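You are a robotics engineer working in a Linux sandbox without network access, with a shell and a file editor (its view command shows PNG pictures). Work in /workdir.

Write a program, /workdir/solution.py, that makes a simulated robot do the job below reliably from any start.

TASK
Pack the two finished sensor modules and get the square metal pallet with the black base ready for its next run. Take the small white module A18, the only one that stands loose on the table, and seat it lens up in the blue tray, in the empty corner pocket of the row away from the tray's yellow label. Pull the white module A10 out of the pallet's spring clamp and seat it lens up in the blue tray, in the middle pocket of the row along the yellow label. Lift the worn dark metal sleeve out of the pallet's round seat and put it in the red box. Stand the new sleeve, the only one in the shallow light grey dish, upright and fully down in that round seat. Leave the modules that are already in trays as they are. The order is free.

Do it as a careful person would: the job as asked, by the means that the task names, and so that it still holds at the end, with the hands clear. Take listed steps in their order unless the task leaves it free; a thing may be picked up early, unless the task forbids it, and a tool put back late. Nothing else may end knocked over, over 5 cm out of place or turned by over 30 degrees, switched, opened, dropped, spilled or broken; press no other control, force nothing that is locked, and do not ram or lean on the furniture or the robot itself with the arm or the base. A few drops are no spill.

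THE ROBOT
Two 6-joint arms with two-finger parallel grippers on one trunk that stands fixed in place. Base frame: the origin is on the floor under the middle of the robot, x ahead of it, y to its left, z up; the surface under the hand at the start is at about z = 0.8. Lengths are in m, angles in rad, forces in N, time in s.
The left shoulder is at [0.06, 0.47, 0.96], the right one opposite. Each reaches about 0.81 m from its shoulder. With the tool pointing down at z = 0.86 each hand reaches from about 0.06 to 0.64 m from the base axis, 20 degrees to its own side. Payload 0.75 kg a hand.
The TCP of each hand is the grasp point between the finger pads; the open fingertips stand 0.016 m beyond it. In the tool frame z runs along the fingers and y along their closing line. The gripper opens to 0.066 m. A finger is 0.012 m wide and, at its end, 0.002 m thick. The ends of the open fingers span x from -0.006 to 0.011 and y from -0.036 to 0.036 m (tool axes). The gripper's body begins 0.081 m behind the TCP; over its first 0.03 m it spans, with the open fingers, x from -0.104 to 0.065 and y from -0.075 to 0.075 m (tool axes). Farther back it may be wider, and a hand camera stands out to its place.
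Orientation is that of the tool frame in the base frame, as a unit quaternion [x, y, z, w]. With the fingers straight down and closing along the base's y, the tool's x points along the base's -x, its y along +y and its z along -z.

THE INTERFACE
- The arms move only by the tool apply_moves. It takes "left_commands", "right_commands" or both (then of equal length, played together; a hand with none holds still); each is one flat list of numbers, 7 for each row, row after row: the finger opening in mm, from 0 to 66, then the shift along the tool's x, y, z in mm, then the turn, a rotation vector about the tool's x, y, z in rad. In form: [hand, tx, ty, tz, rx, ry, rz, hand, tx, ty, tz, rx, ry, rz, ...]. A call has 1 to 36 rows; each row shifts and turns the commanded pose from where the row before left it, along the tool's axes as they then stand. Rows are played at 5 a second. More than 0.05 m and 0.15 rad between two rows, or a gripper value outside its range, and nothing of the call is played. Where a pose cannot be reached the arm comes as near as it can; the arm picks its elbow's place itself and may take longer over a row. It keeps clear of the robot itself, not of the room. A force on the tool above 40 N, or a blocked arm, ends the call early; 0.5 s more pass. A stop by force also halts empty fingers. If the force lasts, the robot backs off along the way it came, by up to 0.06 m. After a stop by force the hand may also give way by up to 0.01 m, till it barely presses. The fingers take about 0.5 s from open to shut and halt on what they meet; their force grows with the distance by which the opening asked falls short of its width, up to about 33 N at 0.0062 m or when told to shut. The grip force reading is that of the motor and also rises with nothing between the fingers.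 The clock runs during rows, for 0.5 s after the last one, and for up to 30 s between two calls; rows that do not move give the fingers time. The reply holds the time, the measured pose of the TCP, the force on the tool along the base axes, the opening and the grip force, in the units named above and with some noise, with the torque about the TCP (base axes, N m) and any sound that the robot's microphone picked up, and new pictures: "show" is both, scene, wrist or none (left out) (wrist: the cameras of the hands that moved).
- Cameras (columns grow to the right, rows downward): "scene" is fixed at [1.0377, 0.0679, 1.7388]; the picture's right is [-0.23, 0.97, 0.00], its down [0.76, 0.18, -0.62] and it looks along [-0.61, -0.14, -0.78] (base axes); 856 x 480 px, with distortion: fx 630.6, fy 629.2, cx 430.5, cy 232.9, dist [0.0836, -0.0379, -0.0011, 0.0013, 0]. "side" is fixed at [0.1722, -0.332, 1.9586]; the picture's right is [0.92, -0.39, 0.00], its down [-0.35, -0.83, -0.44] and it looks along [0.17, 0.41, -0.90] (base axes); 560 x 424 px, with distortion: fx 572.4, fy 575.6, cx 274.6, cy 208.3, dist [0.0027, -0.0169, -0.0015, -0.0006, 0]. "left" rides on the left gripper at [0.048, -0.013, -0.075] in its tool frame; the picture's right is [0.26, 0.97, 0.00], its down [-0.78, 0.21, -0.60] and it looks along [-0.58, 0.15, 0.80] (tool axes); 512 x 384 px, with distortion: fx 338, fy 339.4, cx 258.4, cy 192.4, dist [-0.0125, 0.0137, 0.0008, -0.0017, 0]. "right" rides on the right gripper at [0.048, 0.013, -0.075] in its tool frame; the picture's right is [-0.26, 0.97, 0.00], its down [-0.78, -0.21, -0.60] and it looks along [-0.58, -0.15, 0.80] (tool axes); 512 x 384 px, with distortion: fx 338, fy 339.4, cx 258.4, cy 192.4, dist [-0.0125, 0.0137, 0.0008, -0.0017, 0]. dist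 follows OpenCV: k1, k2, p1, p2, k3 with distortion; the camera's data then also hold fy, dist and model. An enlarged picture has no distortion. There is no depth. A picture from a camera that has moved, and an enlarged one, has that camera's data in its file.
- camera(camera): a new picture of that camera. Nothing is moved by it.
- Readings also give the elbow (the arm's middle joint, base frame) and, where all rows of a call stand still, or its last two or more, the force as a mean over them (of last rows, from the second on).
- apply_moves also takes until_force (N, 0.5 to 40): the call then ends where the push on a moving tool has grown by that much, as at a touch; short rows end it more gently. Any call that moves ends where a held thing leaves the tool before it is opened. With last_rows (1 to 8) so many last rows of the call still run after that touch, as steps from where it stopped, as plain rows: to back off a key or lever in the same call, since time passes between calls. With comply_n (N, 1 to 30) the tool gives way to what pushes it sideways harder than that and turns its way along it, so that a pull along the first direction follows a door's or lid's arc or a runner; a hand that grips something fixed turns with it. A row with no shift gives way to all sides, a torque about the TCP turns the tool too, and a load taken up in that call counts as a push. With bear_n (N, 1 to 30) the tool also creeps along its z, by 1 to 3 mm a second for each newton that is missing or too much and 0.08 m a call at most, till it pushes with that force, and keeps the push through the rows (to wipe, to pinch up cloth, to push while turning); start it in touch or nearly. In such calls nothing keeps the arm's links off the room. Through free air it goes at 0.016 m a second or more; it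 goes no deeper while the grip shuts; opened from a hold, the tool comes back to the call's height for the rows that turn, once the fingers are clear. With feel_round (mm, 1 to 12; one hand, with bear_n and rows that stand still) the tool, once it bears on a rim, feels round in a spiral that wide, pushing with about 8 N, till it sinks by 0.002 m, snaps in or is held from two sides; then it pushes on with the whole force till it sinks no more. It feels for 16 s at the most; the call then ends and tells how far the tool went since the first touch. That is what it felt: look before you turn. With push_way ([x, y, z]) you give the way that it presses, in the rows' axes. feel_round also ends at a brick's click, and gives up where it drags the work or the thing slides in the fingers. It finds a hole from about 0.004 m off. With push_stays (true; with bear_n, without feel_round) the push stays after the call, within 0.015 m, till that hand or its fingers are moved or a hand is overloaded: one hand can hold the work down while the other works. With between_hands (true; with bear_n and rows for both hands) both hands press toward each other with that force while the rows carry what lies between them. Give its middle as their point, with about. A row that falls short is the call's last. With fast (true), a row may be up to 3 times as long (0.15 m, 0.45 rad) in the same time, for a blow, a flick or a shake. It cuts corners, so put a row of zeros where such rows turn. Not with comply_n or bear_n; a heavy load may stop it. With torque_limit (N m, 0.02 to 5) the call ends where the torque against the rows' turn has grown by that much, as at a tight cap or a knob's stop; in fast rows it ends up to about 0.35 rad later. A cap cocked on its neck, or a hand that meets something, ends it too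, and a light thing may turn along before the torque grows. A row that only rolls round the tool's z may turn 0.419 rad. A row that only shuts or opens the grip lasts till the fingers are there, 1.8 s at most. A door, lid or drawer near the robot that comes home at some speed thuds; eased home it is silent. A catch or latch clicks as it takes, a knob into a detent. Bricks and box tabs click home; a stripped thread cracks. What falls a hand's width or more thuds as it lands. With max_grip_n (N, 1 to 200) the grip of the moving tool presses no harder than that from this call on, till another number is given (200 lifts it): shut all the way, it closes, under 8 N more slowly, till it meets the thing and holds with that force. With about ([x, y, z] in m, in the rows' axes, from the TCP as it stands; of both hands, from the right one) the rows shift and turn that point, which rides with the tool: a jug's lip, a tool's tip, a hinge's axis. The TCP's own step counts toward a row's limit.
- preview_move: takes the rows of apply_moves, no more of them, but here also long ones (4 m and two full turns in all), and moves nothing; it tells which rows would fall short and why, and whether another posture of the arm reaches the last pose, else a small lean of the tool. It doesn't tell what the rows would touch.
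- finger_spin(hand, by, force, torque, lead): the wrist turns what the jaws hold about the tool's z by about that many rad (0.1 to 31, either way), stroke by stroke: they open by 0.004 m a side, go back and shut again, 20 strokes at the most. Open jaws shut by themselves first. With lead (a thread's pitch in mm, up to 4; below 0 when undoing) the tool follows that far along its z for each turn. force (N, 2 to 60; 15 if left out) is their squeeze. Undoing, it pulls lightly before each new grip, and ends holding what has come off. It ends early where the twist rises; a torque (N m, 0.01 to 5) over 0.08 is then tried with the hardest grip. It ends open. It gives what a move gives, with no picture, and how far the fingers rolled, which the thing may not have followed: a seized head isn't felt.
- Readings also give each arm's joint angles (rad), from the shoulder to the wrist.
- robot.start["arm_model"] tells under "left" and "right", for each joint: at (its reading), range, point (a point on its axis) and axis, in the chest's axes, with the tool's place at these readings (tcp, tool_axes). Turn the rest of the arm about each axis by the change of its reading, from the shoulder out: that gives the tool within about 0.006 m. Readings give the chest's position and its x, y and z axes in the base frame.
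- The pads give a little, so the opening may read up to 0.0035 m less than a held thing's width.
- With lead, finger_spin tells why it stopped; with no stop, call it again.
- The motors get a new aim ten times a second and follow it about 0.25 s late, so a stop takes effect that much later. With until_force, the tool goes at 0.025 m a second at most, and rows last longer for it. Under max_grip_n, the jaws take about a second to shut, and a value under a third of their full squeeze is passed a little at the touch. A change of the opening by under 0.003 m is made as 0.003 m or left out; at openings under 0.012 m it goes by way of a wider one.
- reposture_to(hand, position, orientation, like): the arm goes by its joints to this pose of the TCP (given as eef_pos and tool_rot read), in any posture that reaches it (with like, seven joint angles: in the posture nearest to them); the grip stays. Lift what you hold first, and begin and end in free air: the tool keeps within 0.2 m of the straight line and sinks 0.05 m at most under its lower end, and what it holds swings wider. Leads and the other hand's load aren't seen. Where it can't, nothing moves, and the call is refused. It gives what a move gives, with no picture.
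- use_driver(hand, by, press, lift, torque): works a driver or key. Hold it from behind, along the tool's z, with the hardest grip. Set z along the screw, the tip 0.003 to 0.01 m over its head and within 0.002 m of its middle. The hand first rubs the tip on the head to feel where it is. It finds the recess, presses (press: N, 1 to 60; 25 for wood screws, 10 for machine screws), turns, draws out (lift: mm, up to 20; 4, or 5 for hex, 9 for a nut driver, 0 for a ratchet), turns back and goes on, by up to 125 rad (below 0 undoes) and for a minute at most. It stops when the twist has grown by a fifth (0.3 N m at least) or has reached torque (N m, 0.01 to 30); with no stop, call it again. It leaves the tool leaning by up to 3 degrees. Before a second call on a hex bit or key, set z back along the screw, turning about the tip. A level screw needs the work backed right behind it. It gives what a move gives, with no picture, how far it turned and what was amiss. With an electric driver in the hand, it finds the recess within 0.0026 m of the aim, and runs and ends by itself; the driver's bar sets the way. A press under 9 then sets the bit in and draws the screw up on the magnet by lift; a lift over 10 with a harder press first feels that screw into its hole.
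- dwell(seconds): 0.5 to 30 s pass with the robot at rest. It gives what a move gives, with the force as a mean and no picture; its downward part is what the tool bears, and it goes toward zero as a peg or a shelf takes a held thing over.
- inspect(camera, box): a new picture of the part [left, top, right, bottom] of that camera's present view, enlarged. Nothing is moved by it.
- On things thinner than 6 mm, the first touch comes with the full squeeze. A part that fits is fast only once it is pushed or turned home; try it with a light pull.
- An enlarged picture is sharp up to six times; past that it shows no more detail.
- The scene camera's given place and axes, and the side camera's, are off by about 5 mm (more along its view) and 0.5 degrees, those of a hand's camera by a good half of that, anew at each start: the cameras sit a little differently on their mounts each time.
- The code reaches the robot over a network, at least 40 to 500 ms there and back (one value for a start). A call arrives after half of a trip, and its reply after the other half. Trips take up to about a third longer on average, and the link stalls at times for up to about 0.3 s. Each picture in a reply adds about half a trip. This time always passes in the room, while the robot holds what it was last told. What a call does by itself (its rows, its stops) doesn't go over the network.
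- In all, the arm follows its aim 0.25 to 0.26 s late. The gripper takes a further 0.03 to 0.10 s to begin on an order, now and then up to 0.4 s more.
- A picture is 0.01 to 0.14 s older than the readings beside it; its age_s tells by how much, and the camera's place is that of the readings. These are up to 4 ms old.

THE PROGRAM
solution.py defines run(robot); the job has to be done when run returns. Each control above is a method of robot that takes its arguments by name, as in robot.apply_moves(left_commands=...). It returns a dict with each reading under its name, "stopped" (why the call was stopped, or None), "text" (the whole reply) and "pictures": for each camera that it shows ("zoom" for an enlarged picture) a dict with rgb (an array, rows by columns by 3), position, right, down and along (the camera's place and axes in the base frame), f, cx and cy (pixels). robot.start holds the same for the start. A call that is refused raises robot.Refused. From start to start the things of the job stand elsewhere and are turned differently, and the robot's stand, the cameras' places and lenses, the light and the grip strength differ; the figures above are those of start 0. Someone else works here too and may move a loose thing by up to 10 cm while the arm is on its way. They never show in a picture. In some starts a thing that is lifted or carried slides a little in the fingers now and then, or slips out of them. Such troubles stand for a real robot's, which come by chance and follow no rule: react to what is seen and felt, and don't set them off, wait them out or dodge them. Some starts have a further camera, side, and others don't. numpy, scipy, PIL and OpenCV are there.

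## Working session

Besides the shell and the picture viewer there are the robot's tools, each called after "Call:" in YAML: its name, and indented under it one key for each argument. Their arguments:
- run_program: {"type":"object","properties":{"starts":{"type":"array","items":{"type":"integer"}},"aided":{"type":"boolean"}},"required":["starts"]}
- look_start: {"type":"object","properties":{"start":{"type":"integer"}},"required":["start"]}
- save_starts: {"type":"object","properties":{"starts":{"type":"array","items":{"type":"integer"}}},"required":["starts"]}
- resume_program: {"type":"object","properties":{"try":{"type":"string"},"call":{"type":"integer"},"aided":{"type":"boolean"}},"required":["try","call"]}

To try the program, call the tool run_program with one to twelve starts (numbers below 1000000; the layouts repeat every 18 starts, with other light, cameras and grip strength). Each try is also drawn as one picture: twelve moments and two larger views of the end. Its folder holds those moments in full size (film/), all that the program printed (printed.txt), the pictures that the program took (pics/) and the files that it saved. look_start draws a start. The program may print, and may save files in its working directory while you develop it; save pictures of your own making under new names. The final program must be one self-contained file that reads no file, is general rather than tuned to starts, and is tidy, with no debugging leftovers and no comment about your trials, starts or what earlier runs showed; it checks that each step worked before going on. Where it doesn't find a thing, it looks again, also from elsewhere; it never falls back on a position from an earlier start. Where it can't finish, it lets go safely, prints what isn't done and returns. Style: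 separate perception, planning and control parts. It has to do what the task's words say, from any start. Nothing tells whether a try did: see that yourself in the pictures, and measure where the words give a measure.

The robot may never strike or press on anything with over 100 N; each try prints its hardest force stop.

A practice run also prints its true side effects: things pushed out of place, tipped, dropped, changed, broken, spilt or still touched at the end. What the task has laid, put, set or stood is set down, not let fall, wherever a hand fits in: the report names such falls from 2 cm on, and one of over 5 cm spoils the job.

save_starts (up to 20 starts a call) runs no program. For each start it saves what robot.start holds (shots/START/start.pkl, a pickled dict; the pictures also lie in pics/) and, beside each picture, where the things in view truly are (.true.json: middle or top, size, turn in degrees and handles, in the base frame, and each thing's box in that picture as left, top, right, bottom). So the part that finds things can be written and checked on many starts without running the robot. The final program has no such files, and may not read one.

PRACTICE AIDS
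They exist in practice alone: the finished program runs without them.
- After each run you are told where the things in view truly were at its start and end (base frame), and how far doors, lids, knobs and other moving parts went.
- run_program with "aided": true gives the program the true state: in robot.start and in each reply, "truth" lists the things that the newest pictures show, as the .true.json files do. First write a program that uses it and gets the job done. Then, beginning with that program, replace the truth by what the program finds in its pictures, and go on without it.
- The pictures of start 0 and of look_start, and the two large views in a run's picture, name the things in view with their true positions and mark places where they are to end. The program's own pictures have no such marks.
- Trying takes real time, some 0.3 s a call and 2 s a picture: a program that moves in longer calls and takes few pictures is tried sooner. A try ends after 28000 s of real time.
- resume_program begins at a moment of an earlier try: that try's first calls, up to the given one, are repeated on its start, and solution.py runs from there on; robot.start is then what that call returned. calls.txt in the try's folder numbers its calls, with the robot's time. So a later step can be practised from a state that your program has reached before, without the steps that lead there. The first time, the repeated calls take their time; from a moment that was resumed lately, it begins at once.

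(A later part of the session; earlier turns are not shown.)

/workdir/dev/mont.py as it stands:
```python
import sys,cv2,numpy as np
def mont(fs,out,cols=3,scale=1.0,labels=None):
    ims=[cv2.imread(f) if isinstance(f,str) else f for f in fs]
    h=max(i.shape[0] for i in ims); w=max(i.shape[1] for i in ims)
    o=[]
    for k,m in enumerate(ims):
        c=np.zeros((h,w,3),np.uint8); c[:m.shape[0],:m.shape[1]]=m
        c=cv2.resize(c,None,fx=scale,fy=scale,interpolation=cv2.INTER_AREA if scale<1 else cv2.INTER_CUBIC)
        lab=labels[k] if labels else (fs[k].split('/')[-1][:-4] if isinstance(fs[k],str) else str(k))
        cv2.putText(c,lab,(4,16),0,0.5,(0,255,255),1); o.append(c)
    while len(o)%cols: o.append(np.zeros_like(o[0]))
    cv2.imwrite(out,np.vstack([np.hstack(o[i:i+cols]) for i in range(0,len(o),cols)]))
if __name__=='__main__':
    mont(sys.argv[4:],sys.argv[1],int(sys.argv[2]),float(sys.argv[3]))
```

Call:
run_program:
  starts: [12,9,14,5]
  aided: true

```text
start 12: the program ran to its end; ended at 117 s after 111 calls; force stops 0; side effects: none; picture: runs/004_start12/film.png
truly, at the start (base frame, m): sensor module middle [0.411, 0.008, 0.814], turned 11.0 degrees; blue module tray back right pocket top [0.316, -0.124, 0.805], turned -90.0 degrees; sensor module middle [0.249, 0.126, 0.872], turned -90.0 degrees; blue module tray front middle pocket top [0.262, -0.07, 0.805], turned -90.0 degrees; worn lens sleeve middle [0.3, 0.142, 0.858], turned -90.0 degrees; red reject box middle [0.389, 0.359, 0.817], turned 4.0 degrees; lens sleeve middle [0.474, 0.185, 0.815], turned -90.0 degrees; round pallet seat top [0.3, 0.142, 0.847], turned -90.0 degrees; pressure knob middle [0.535, 0.37, 0.866], turned to 0.0 degrees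 (shut -90.0, open 45.0); sensor module middle [0.316, -0.016, 0.819], turned -90.0 degrees; blue module tray middle [0.289, -0.07, 0.807], turned -90.0 degrees; nest jaw middle [0.259, 0.095, 0.852], slid to 0.0004 (shut 0.0, open 0.006); air valve lever middle [0.535, 0.471, 0.865], turned to 0.0 degrees (shut 0.0, open 90.0); sleeve dish middle [0.474, 0.185, 0.808], turned -86.0 degrees; workpiece pallet middle [0.279, 0.13, 0.835], turned -90.0 degrees; hex key middle [0.579, 0.17, 0.802], turned -78.0 degrees
truly, at the end (base frame, m): sensor module middle [0.411, 0.008, 0.814], turned 11.0 degrees; blue module tray back right pocket top [0.316, -0.124, 0.805], turned -90.0 degrees; sensor module middle [0.249, 0.126, 0.872], turned -90.0 degrees; blue module tray front middle pocket top [0.262, -0.07, 0.805], turned -90.0 degrees; worn lens sleeve middle [0.3, 0.142, 0.858], turned -90.0 degrees; red reject box middle [0.389, 0.359, 0.817], turned 4.0 degrees; lens sleeve middle [0.474, 0.185, 0.815], turned -90.0 degrees; round pallet seat top [0.3, 0.142, 0.847], turned -90.0 degrees; sensor module middle [0.316, -0.016, 0.819], turned -90.0 degrees; blue module tray middle [0.289, -0.07, 0.807], turned -90.0 degrees; nest jaw middle [0.259, 0.095, 0.852], slid to 0.0004 (shut 0.0, open 0.006); workpiece pallet middle [0.279, 0.13, 0.835], turned -90.0 degrees; sleeve dish middle [0.474, 0.185, 0.808], turned -86.0 degrees; sensor module middle [0.476, -0.269, 0.819], turned -89.0 degrees; hex key middle [0.579, 0.17, 0.802], turned -78.0 degrees; sensor module middle [0.477, -0.323, 0.819], turned -89.0 degrees
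truly, parts that move: pressure knob turns from -90 (shut) to 45 (open) degrees: 0 at the start, 0 to 0 on the way, 0 at the end; nest jaw slides from 0 (shut) to 6 (open) mm: 0.4 at the start, 0.4 to 0.4 on the way, 0.4 at the end; air valve lever turns from 0 (shut) to 90 (open) degrees: 0 at the start, 0 to 0 on the way, 0 at the end; alcohol dispenser dish slides from 0 (shut) to 5 (open) mm: -0 at the start, -0 to -0 on the way, -0 at the end
low dish-90 [0.466  0.2181 0.9105]
low dish-45 [0.4449 0.2027 0.9105]
low dish0 [0.4409 0.177  0.9105]

start 9: the program ran to its end; ended at 7 s after 10 calls; force stops 0; side effects: none; picture: runs/004_start9/film.png
truly, at the start (base frame, m): sensor module middle [0.491, 0.049, 0.814], turned -72.0 degrees; blue module tray back right pocket top [0.391, -0.124, 0.805], turned -90.0 degrees; sensor module middle [0.324, 0.126, 0.872], turned -90.0 degrees; blue module tray front middle pocket top [0.337, -0.07, 0.805], turned -90.0 degrees; worn lens sleeve middle [0.375, 0.142, 0.858], turned -90.0 degrees; red reject box middle [0.408, 0.352, 0.817], turned -95.0 degrees; lens sleeve middle [0.549, 0.185, 0.815], turned -90.0 degrees; round pallet seat top [0.375, 0.142, 0.847], turned -90.0 degrees; blue module tray middle [0.364, -0.07, 0.807], turned -90.0 degrees; sensor module middle [0.391, -0.016, 0.819], turned -90.0 degrees; workpiece pallet middle [0.354, 0.13, 0.835], turned -90.0 degrees; nest jaw middle [0.334, 0.095, 0.852], slid to 0.0004 (shut 0.0, open 0.006); pressure knob middle [0.535, 0.37, 0.866], turned to 0.0 degrees (shut -90.0, open 45.0); sleeve dish middle [0.549, 0.185, 0.808], turned -86.0 degrees; air valve lever middle [0.535, 0.471, 0.865], turned to 0.0 degrees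 (shut 0.0, open 90.0); sensor module middle [0.551, -0.269, 0.819], turned -89.0 degrees
truly, at the end (base frame, m): sensor module middle [0.491, 0.049, 0.814], turned -72.0 degrees; blue module tray back right pocket top [0.391, -0.124, 0.805], turned -90.0 degrees; sensor module middle [0.324, 0.126, 0.872], turned -90.0 degrees; blue module tray front middle pocket top [0.337, -0.07, 0.805], turned -90.0 degrees; worn lens sleeve middle [0.375, 0.142, 0.858], turned -90.0 degrees; red reject box middle [0.408, 0.352, 0.817], turned -95.0 degrees; lens sleeve middle [0.549, 0.185, 0.815], turned -90.0 degrees; round pallet seat top [0.375, 0.142, 0.847], turned -90.0 degrees; air valve lever middle [0.535, 0.471, 0.865], turned to 0.0 degrees (shut 0.0, open 90.0); trim dial middle [0.5, -0.468, 0.849], turned to 0.0 degrees (shut -90.0, open 90.0); pressure knob middle [0.535, 0.37, 0.866], turned to 0.0 degrees (shut -90.0, open 45.0); store button middle [0.492, -0.522, 0.843], slid to -0.0 (shut 0.0, open 0.003); alcohol dispenser dish middle [0.515, 0.6, 0.863], slid to -0.0 (shut 0.0, open 0.005); test button middle [0.492, -0.555, 0.843], slid to -0.0 (shut 0.0, open 0.003); alcohol dispenser middle [0.515, 0.6, 0.827], turned -90.0 degrees; return button middle [0.494, -0.652, 0.855], slid to -0.0 (shut 0.0, open 0.003)
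truly, parts that move: nest jaw slides from 0 (shut) to 6 (open) mm: 0.4 at the start, 0.4 to 0.4 on the way, 0.4 at the end; pressure knob turns from -90 (shut) to 45 (open) degrees: 0 at the start, 0 to 0 on the way, 0 at the end; air valve lever turns from 0 (shut) to 90 (open) degrees: 0 at the start, 0 to 0 on the way, 0 at the end; alcohol dispenser dish slides from 0 (shut) to 5 (open) mm: -0 at the start, -0 to -0 on the way, -0 at the end; trim dial turns from -90 (shut) to 90 (open) degrees: 0 at the start, 0 to 0 on the way, 0 at the end; store button slides from 0 (shut) to 3 (open) mm: -0 at the start, -0 to -0 on the way, -0 at the end; test button slides from 0 (shut) to 3 (open) mm: -0 at the start, -0 to -0 on the way, -0 at the end; return button slides from 0 (shut) to 3 (open) mm: -0 at the start, -0 to -0 on the way, -0 at the end

start 14: the program ran to its end; ended at 11 s after 10 calls; force stops 0; side effects: none; picture: runs/004_start14/film.png
truly, at the start (base frame, m): sensor module middle [0.564, 0.03, 0.814], turned 163.0 degrees; blue module tray back right pocket top [0.47, -0.174, 0.805], turned -90.0 degrees; sensor module middle [0.403, 0.076, 0.872], turned -90.0 degrees; blue module tray front middle pocket top [0.416, -0.12, 0.805], turned -90.0 degrees; worn lens sleeve middle [0.454, 0.092, 0.858], turned -90.0 degrees; red reject box middle [0.396, 0.267, 0.817], turned -92.0 degrees; lens sleeve middle [0.628, 0.135, 0.815], turned -90.0 degrees; round pallet seat top [0.454, 0.092, 0.847], turned -90.0 degrees; nest jaw middle [0.413, 0.045, 0.852], slid to 0.0004 (shut 0.0, open 0.006); workpiece pallet middle [0.433, 0.08, 0.835], turned -90.0 degrees; pressure knob middle [0.585, 0.32, 0.866], turned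 to 0.0 degrees (shut -90.0, open 45.0); blue module tray middle [0.443, -0.12, 0.807], turned -90.0 degrees; sensor module middle [0.47, -0.066, 0.819], turned -90.0 degrees; air valve lever middle [0.585, 0.421, 0.865], turned to 0.0 degrees (shut 0.0, open 90.0); sleeve dish middle [0.628, 0.135, 0.808], turned -86.0 degrees; alcohol dispenser dish middle [0.565, 0.55, 0.863], slid to -0.0 (shut 0.0, open 0.005)
truly, at the end (base frame, m): sensor module middle [0.564, 0.03, 0.814], turned 163.0 degrees; blue module tray back right pocket top [0.47, -0.174, 0.805], turned -90.0 degrees; sensor module middle [0.403, 0.076, 0.872], turned -90.0 degrees; blue module tray front middle pocket top [0.416, -0.12, 0.805], turned -90.0 degrees; worn lens sleeve middle [0.454, 0.092, 0.858], turned -90.0 degrees; red reject box middle [0.396, 0.267, 0.817], turned -92.0 degrees; lens sleeve middle [0.628, 0.135, 0.815], turned -90.0 degrees; round pallet seat top [0.454, 0.092, 0.847], turned -90.0 degrees; alcohol dispenser dish middle [0.565, 0.55, 0.863], slid to -0.0 (shut 0.0, open 0.005); air valve lever middle [0.585, 0.421, 0.865], turned to 0.0 degrees (shut 0.0, open 90.0); trim dial middle [0.55, -0.518, 0.849], turned to 0.0 degrees (shut -90.0, open 90.0); alcohol dispenser middle [0.565, 0.55, 0.827], turned -90.0 degrees; pressure knob middle [0.585, 0.32, 0.866], turned to 0.0 degrees (shut -90.0, open 45.0); store button middle [0.542, -0.572, 0.843], slid to -0.0 (shut 0.0, open 0.003); test button middle [0.542, -0.605, 0.843], slid to -0.0 (shut 0.0, open 0.003)
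truly, parts that move: nest jaw slides from 0 (shut) to 6 (open) mm: 0.4 at the start, 0.4 to 0.4 on the way, 0.4 at the end; pressure knob turns from -90 (shut) to 45 (open) degrees: 0 at the start, 0 to 0 on the way, 0 at the end; air valve lever turns from 0 (shut) to 90 (open) degrees: 0 at the start, 0 to 0 on the way, 0 at the end; alcohol dispenser dish slides from 0 (shut) to 5 (open) mm: -0 at the start, -0 to -0 on the way, -0 at the end; trim dial turns from -90 (shut) to 90 (open) degrees: 0 at the start, 0 to 0 on the way, 0 at the end; store button slides from 0 (shut) to 3 (open) mm: -0 at the start, -0 to -0 on the way, -0 at the end; test button slides from 0 (shut) to 3 (open) mm: -0 at the start, -0 to -0 on the way, -0 at the end

start 5: the program ran to its end; ended at 7 s after 10 calls; force stops 0; side effects: none; picture: runs/004_start5/film.png
truly, at the start (base frame, m): sensor module middle [0.575, 0.077, 0.814], turned 3.0 degrees; blue module tray back right pocket top [0.425, -0.124, 0.805], turned -90.0 degrees; sensor module middle [0.358, 0.126, 0.872], turned -90.0 degrees; blue module tray front middle pocket top [0.371, -0.07, 0.805], turned -90.0 degrees; worn lens sleeve middle [0.409, 0.142, 0.858], turned -90.0 degrees; red reject box middle [0.312, 0.339, 0.817], turned -100.0 degrees; lens sleeve middle [0.583, 0.185, 0.815], turned -90.0 degrees; round pallet seat top [0.409, 0.142, 0.847], turned -90.0 degrees; nest jaw middle [0.368, 0.095, 0.852], slid to 0.0004 (shut 0.0, open 0.006); sensor module middle [0.425, -0.016, 0.819], turned -90.0 degrees; blue module tray middle [0.398, -0.07, 0.807], turned -90.0 degrees; workpiece pallet middle [0.388, 0.13, 0.835], turned -90.0 degrees; sleeve dish middle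 [0.583, 0.185, 0.808], turned -86.0 degrees; sensor module middle [0.585, -0.269, 0.819], turned -88.0 degrees; pressure knob middle [0.535, 0.37, 0.866], turned to 0.0 degrees (shut -90.0, open 45.0); sensor module middle [0.639, -0.267, 0.819], turned -88.0 degrees
truly, at the end (base frame, m): sensor module middle [0.575, 0.077, 0.814], turned 3.0 degrees; blue module tray back right pocket top [0.425, -0.124, 0.805], turned -90.0 degrees; sensor module middle [0.358, 0.126, 0.872], turned -90.0 degrees; blue module tray front middle pocket top [0.371, -0.07, 0.805], turned -90.0 degrees; worn lens sleeve middle [0.409, 0.142, 0.858], turned -90.0 degrees; red reject box middle [0.312, 0.339, 0.817], turned -100.0 degrees; lens sleeve middle [0.583, 0.185, 0.815], turned -90.0 degrees; round pallet seat top [0.409, 0.142, 0.847], turned -90.0 degrees; air valve lever middle [0.535, 0.471, 0.865], turned to 0.0 degrees (shut 0.0, open 90.0); trim dial middle [0.5, -0.468, 0.849], turned to 0.0 degrees (shut -90.0, open 90.0); pressure knob middle [0.535, 0.37, 0.866], turned to 0.0 degrees (shut -90.0, open 45.0); store button middle [0.492, -0.522, 0.843], slid to -0.0 (shut 0.0, open 0.003); alcohol dispenser dish middle [0.515, 0.6, 0.863], slid to -0.0 (shut 0.0, open 0.005); test button middle [0.492, -0.555, 0.843], slid to -0.0 (shut 0.0, open 0.003); alcohol dispenser middle [0.515, 0.6, 0.827], turned -90.0 degrees; return button middle [0.494, -0.652, 0.855], slid to -0.0 (shut 0.0, open 0.003)
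truly, parts that move: nest jaw slides from 0 (shut) to 6 (open) mm: 0.4 at the start, 0.4 to 0.4 on the way, 0.4 at the end; pressure knob turns from -90 (shut) to 45 (open) degrees: 0 at the start, 0 to 0 on the way, 0 at the end; air valve lever turns from 0 (shut) to 90 (open) degrees: 0 at the start, 0 to 0 on the way, 0 at the end; alcohol dispenser dish slides from 0 (shut) to 5 (open) mm: -0 at the start, -0 to -0 on the way, -0 at the end; trim dial turns from -90 (shut) to 90 (open) degrees: 0 at the start, 0 to 0 on the way, 0 at the end; store button slides from 0 (shut) to 3 (open) mm: -0 at the start, -0 to -0 on the way, -0 at the end; test button slides from 0 (shut) to 3 (open) mm: -0 at the start, -0 to -0 on the way, -0 at the end; return button slides from 0 (shut) to 3 (open) mm: -0 at the start, -0 to -0 on the way, -0 at the end
```

```bash
cd /workdir; ls runs
```

```text
002_start2
003_start12
004_start12
004_start14
004_start5
004_start9
```

```bash
cd /workdir; cat > dev/dump.py <<'E'
import pickle,sys,cv2,os
for d in sys.argv[1:]:
    L=pickle.load(open(d+'/log.pkl','rb')); os.makedirs(d+'/x',exist_ok=True)
    for e in L:
        if e['kind']=='pic':
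            for k,c in e['rep']['pictures'].items():
                cv2.imwrite(f"{d}/x/{e['side']}_{e['tag']}{'_z' if k=='zoom' else ''}.png",c['rgb'][...,::-1])
E
python3 dev/dump.py runs/004_*; ls runs/004_start12/x | tr '\n' ' '; python3 dev/mont.py v/a.png 2 1 runs/004_start{9,14}/x/scene_pal_z.png runs/004_start{9,14}/x/scene_nest_z.png runs/004_start{9,14}/x/scene_tray_z.png
```

```text
left_nest-120.png left_nest-120_z.png left_nest-160.png left_nest-160_z.png left_nest-195.png left_nest-195_z.png left_nest-40.png left_nest-40_z.png left_nest-80.png left_nest-80_z.png left_nest0.png left_nest0_z.png left_nest40.png left_nest40_z.png left_pal-120.png left_pal-120_z.png left_pal-160.png left_pal-160_z.png left_pal-195.png left_pal-195_z.png left_pal-40.png left_pal-40_z.png left_pal-80.png left_pal-80_z.png left_pal0.png left_pal0_z.png left_pal40.png left_pal40_z.png left_seat-120.png left_seat-120_z.png left_seat-160.png left_seat-160_z.png left_seat-195.png left_seat-195_z.png left_seat-40.png left_seat-40_z.png left_seat-80.png left_seat-80_z.png left_seat0.png left_seat0_z.png left_seat40.png left_seat40_z.png right_A17_-40.png right_A17_-40_z.png right_A17_0.png right_A17_0_z.png right_A17_135.png right_A17_135_z.png right_A17_180.png right_A17_180_z.png right_A17_45.png right_A17_45_z.png right_A17_90.png right_A17_90_z.png right_tray-40.png right_tray-40_z.png right_tray0.png right_tray0_z.png right_tray135.png right_tray135_z.png right_tray180.png right_tray180_z.png right_tray45.png right_tray45_z.png right_tray90.png right_tray90_z.png scene_A18_z.png scene_nest_z.png scene_pal_z.png scene_tray_z.png side_A18_z.png side_nest_z.png side_pal_z.png side_tray_z.png 
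```

View /workdir/v/a.png

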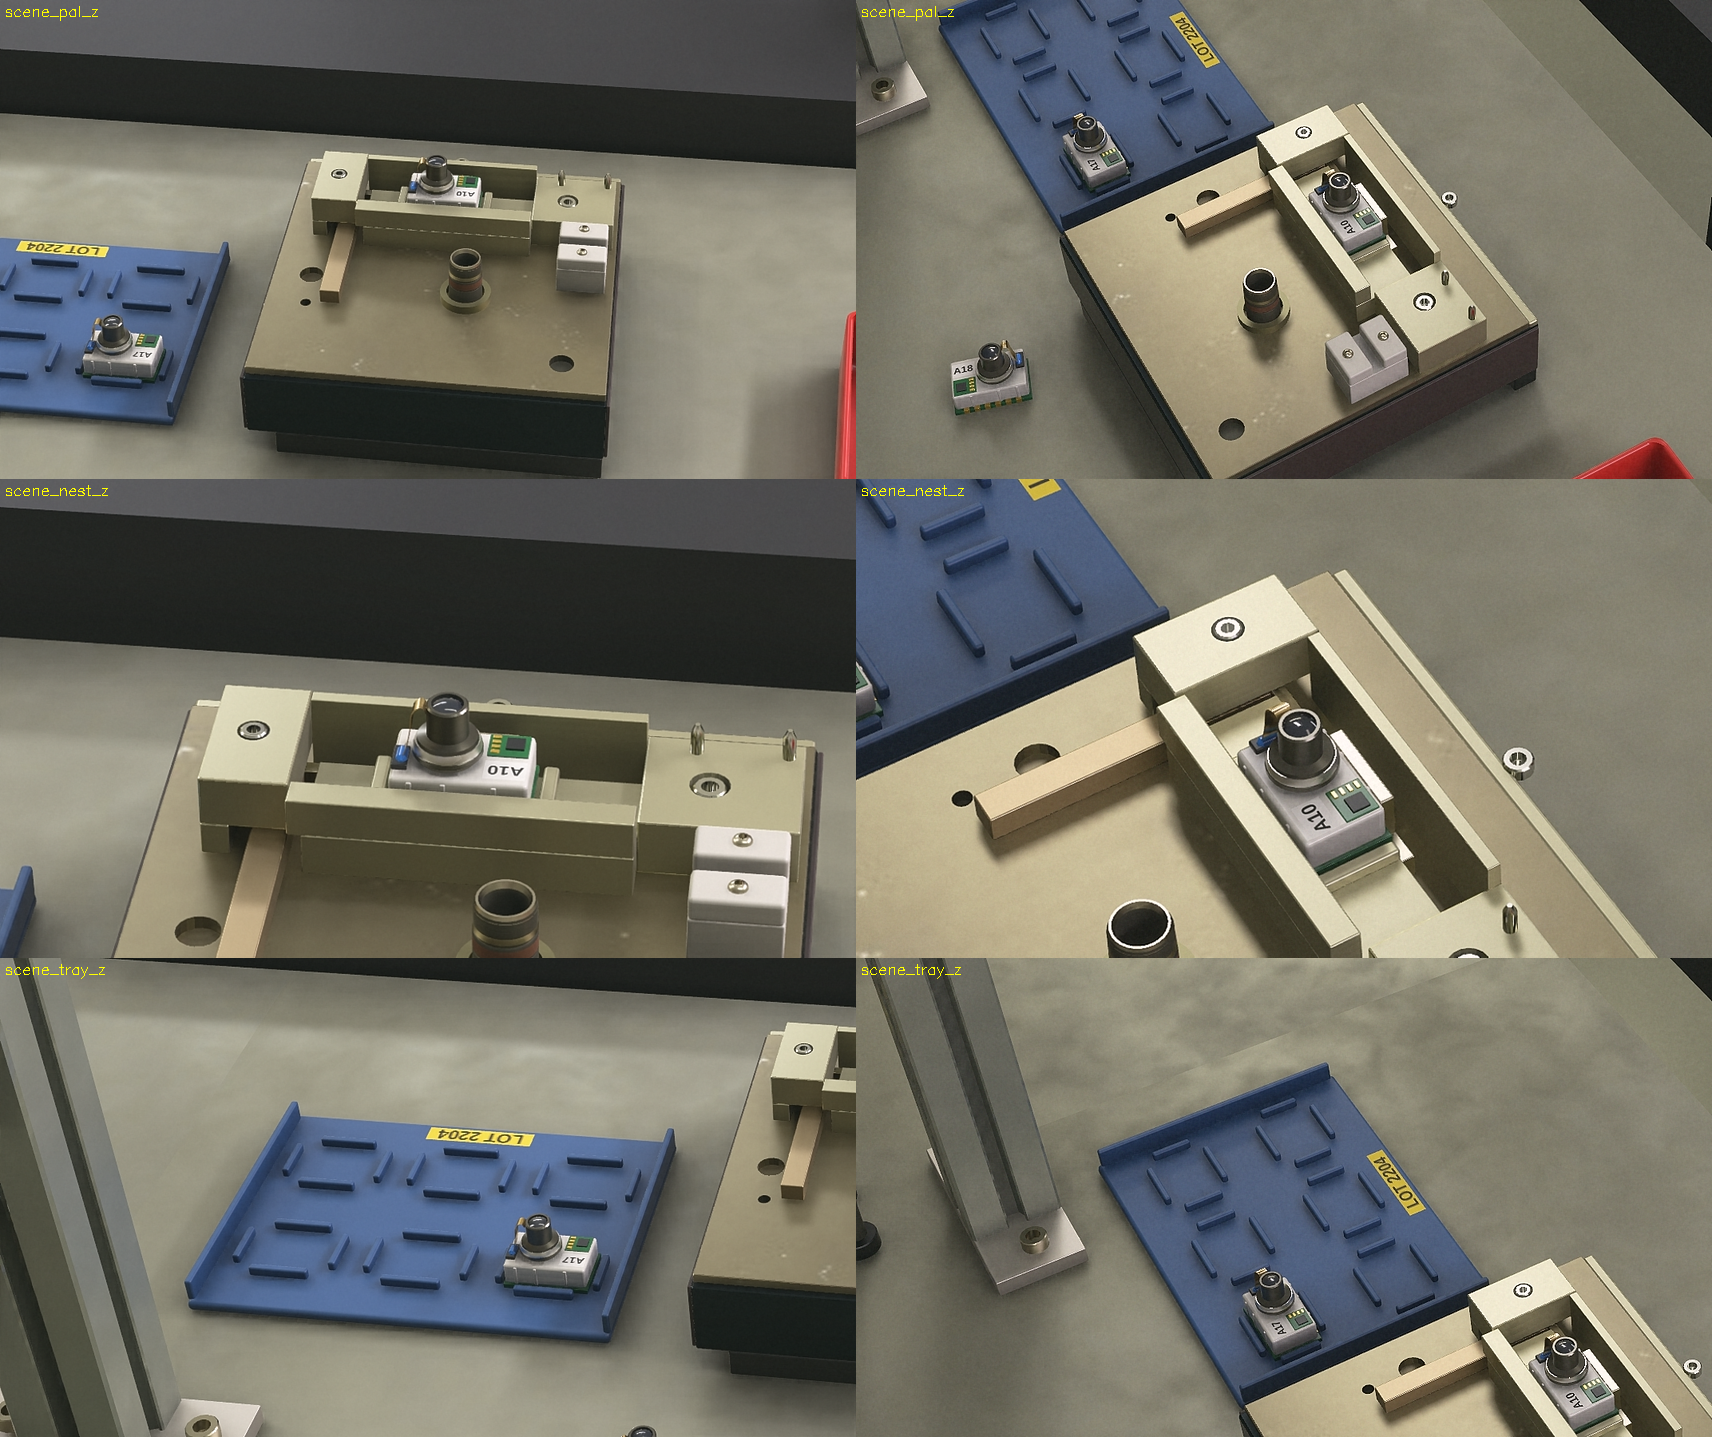

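```bash
cd /workdir; X=runs/004_start12/x; python3 dev/mont.py v/a.png 3 1 $X/left_nest{0,-80,-160}_z.png $X/left_seat{0,-80,-160}_z.png $X/right_A17_{0,45,90,135,180,-40}_z.png
```

```text
(no output)
```

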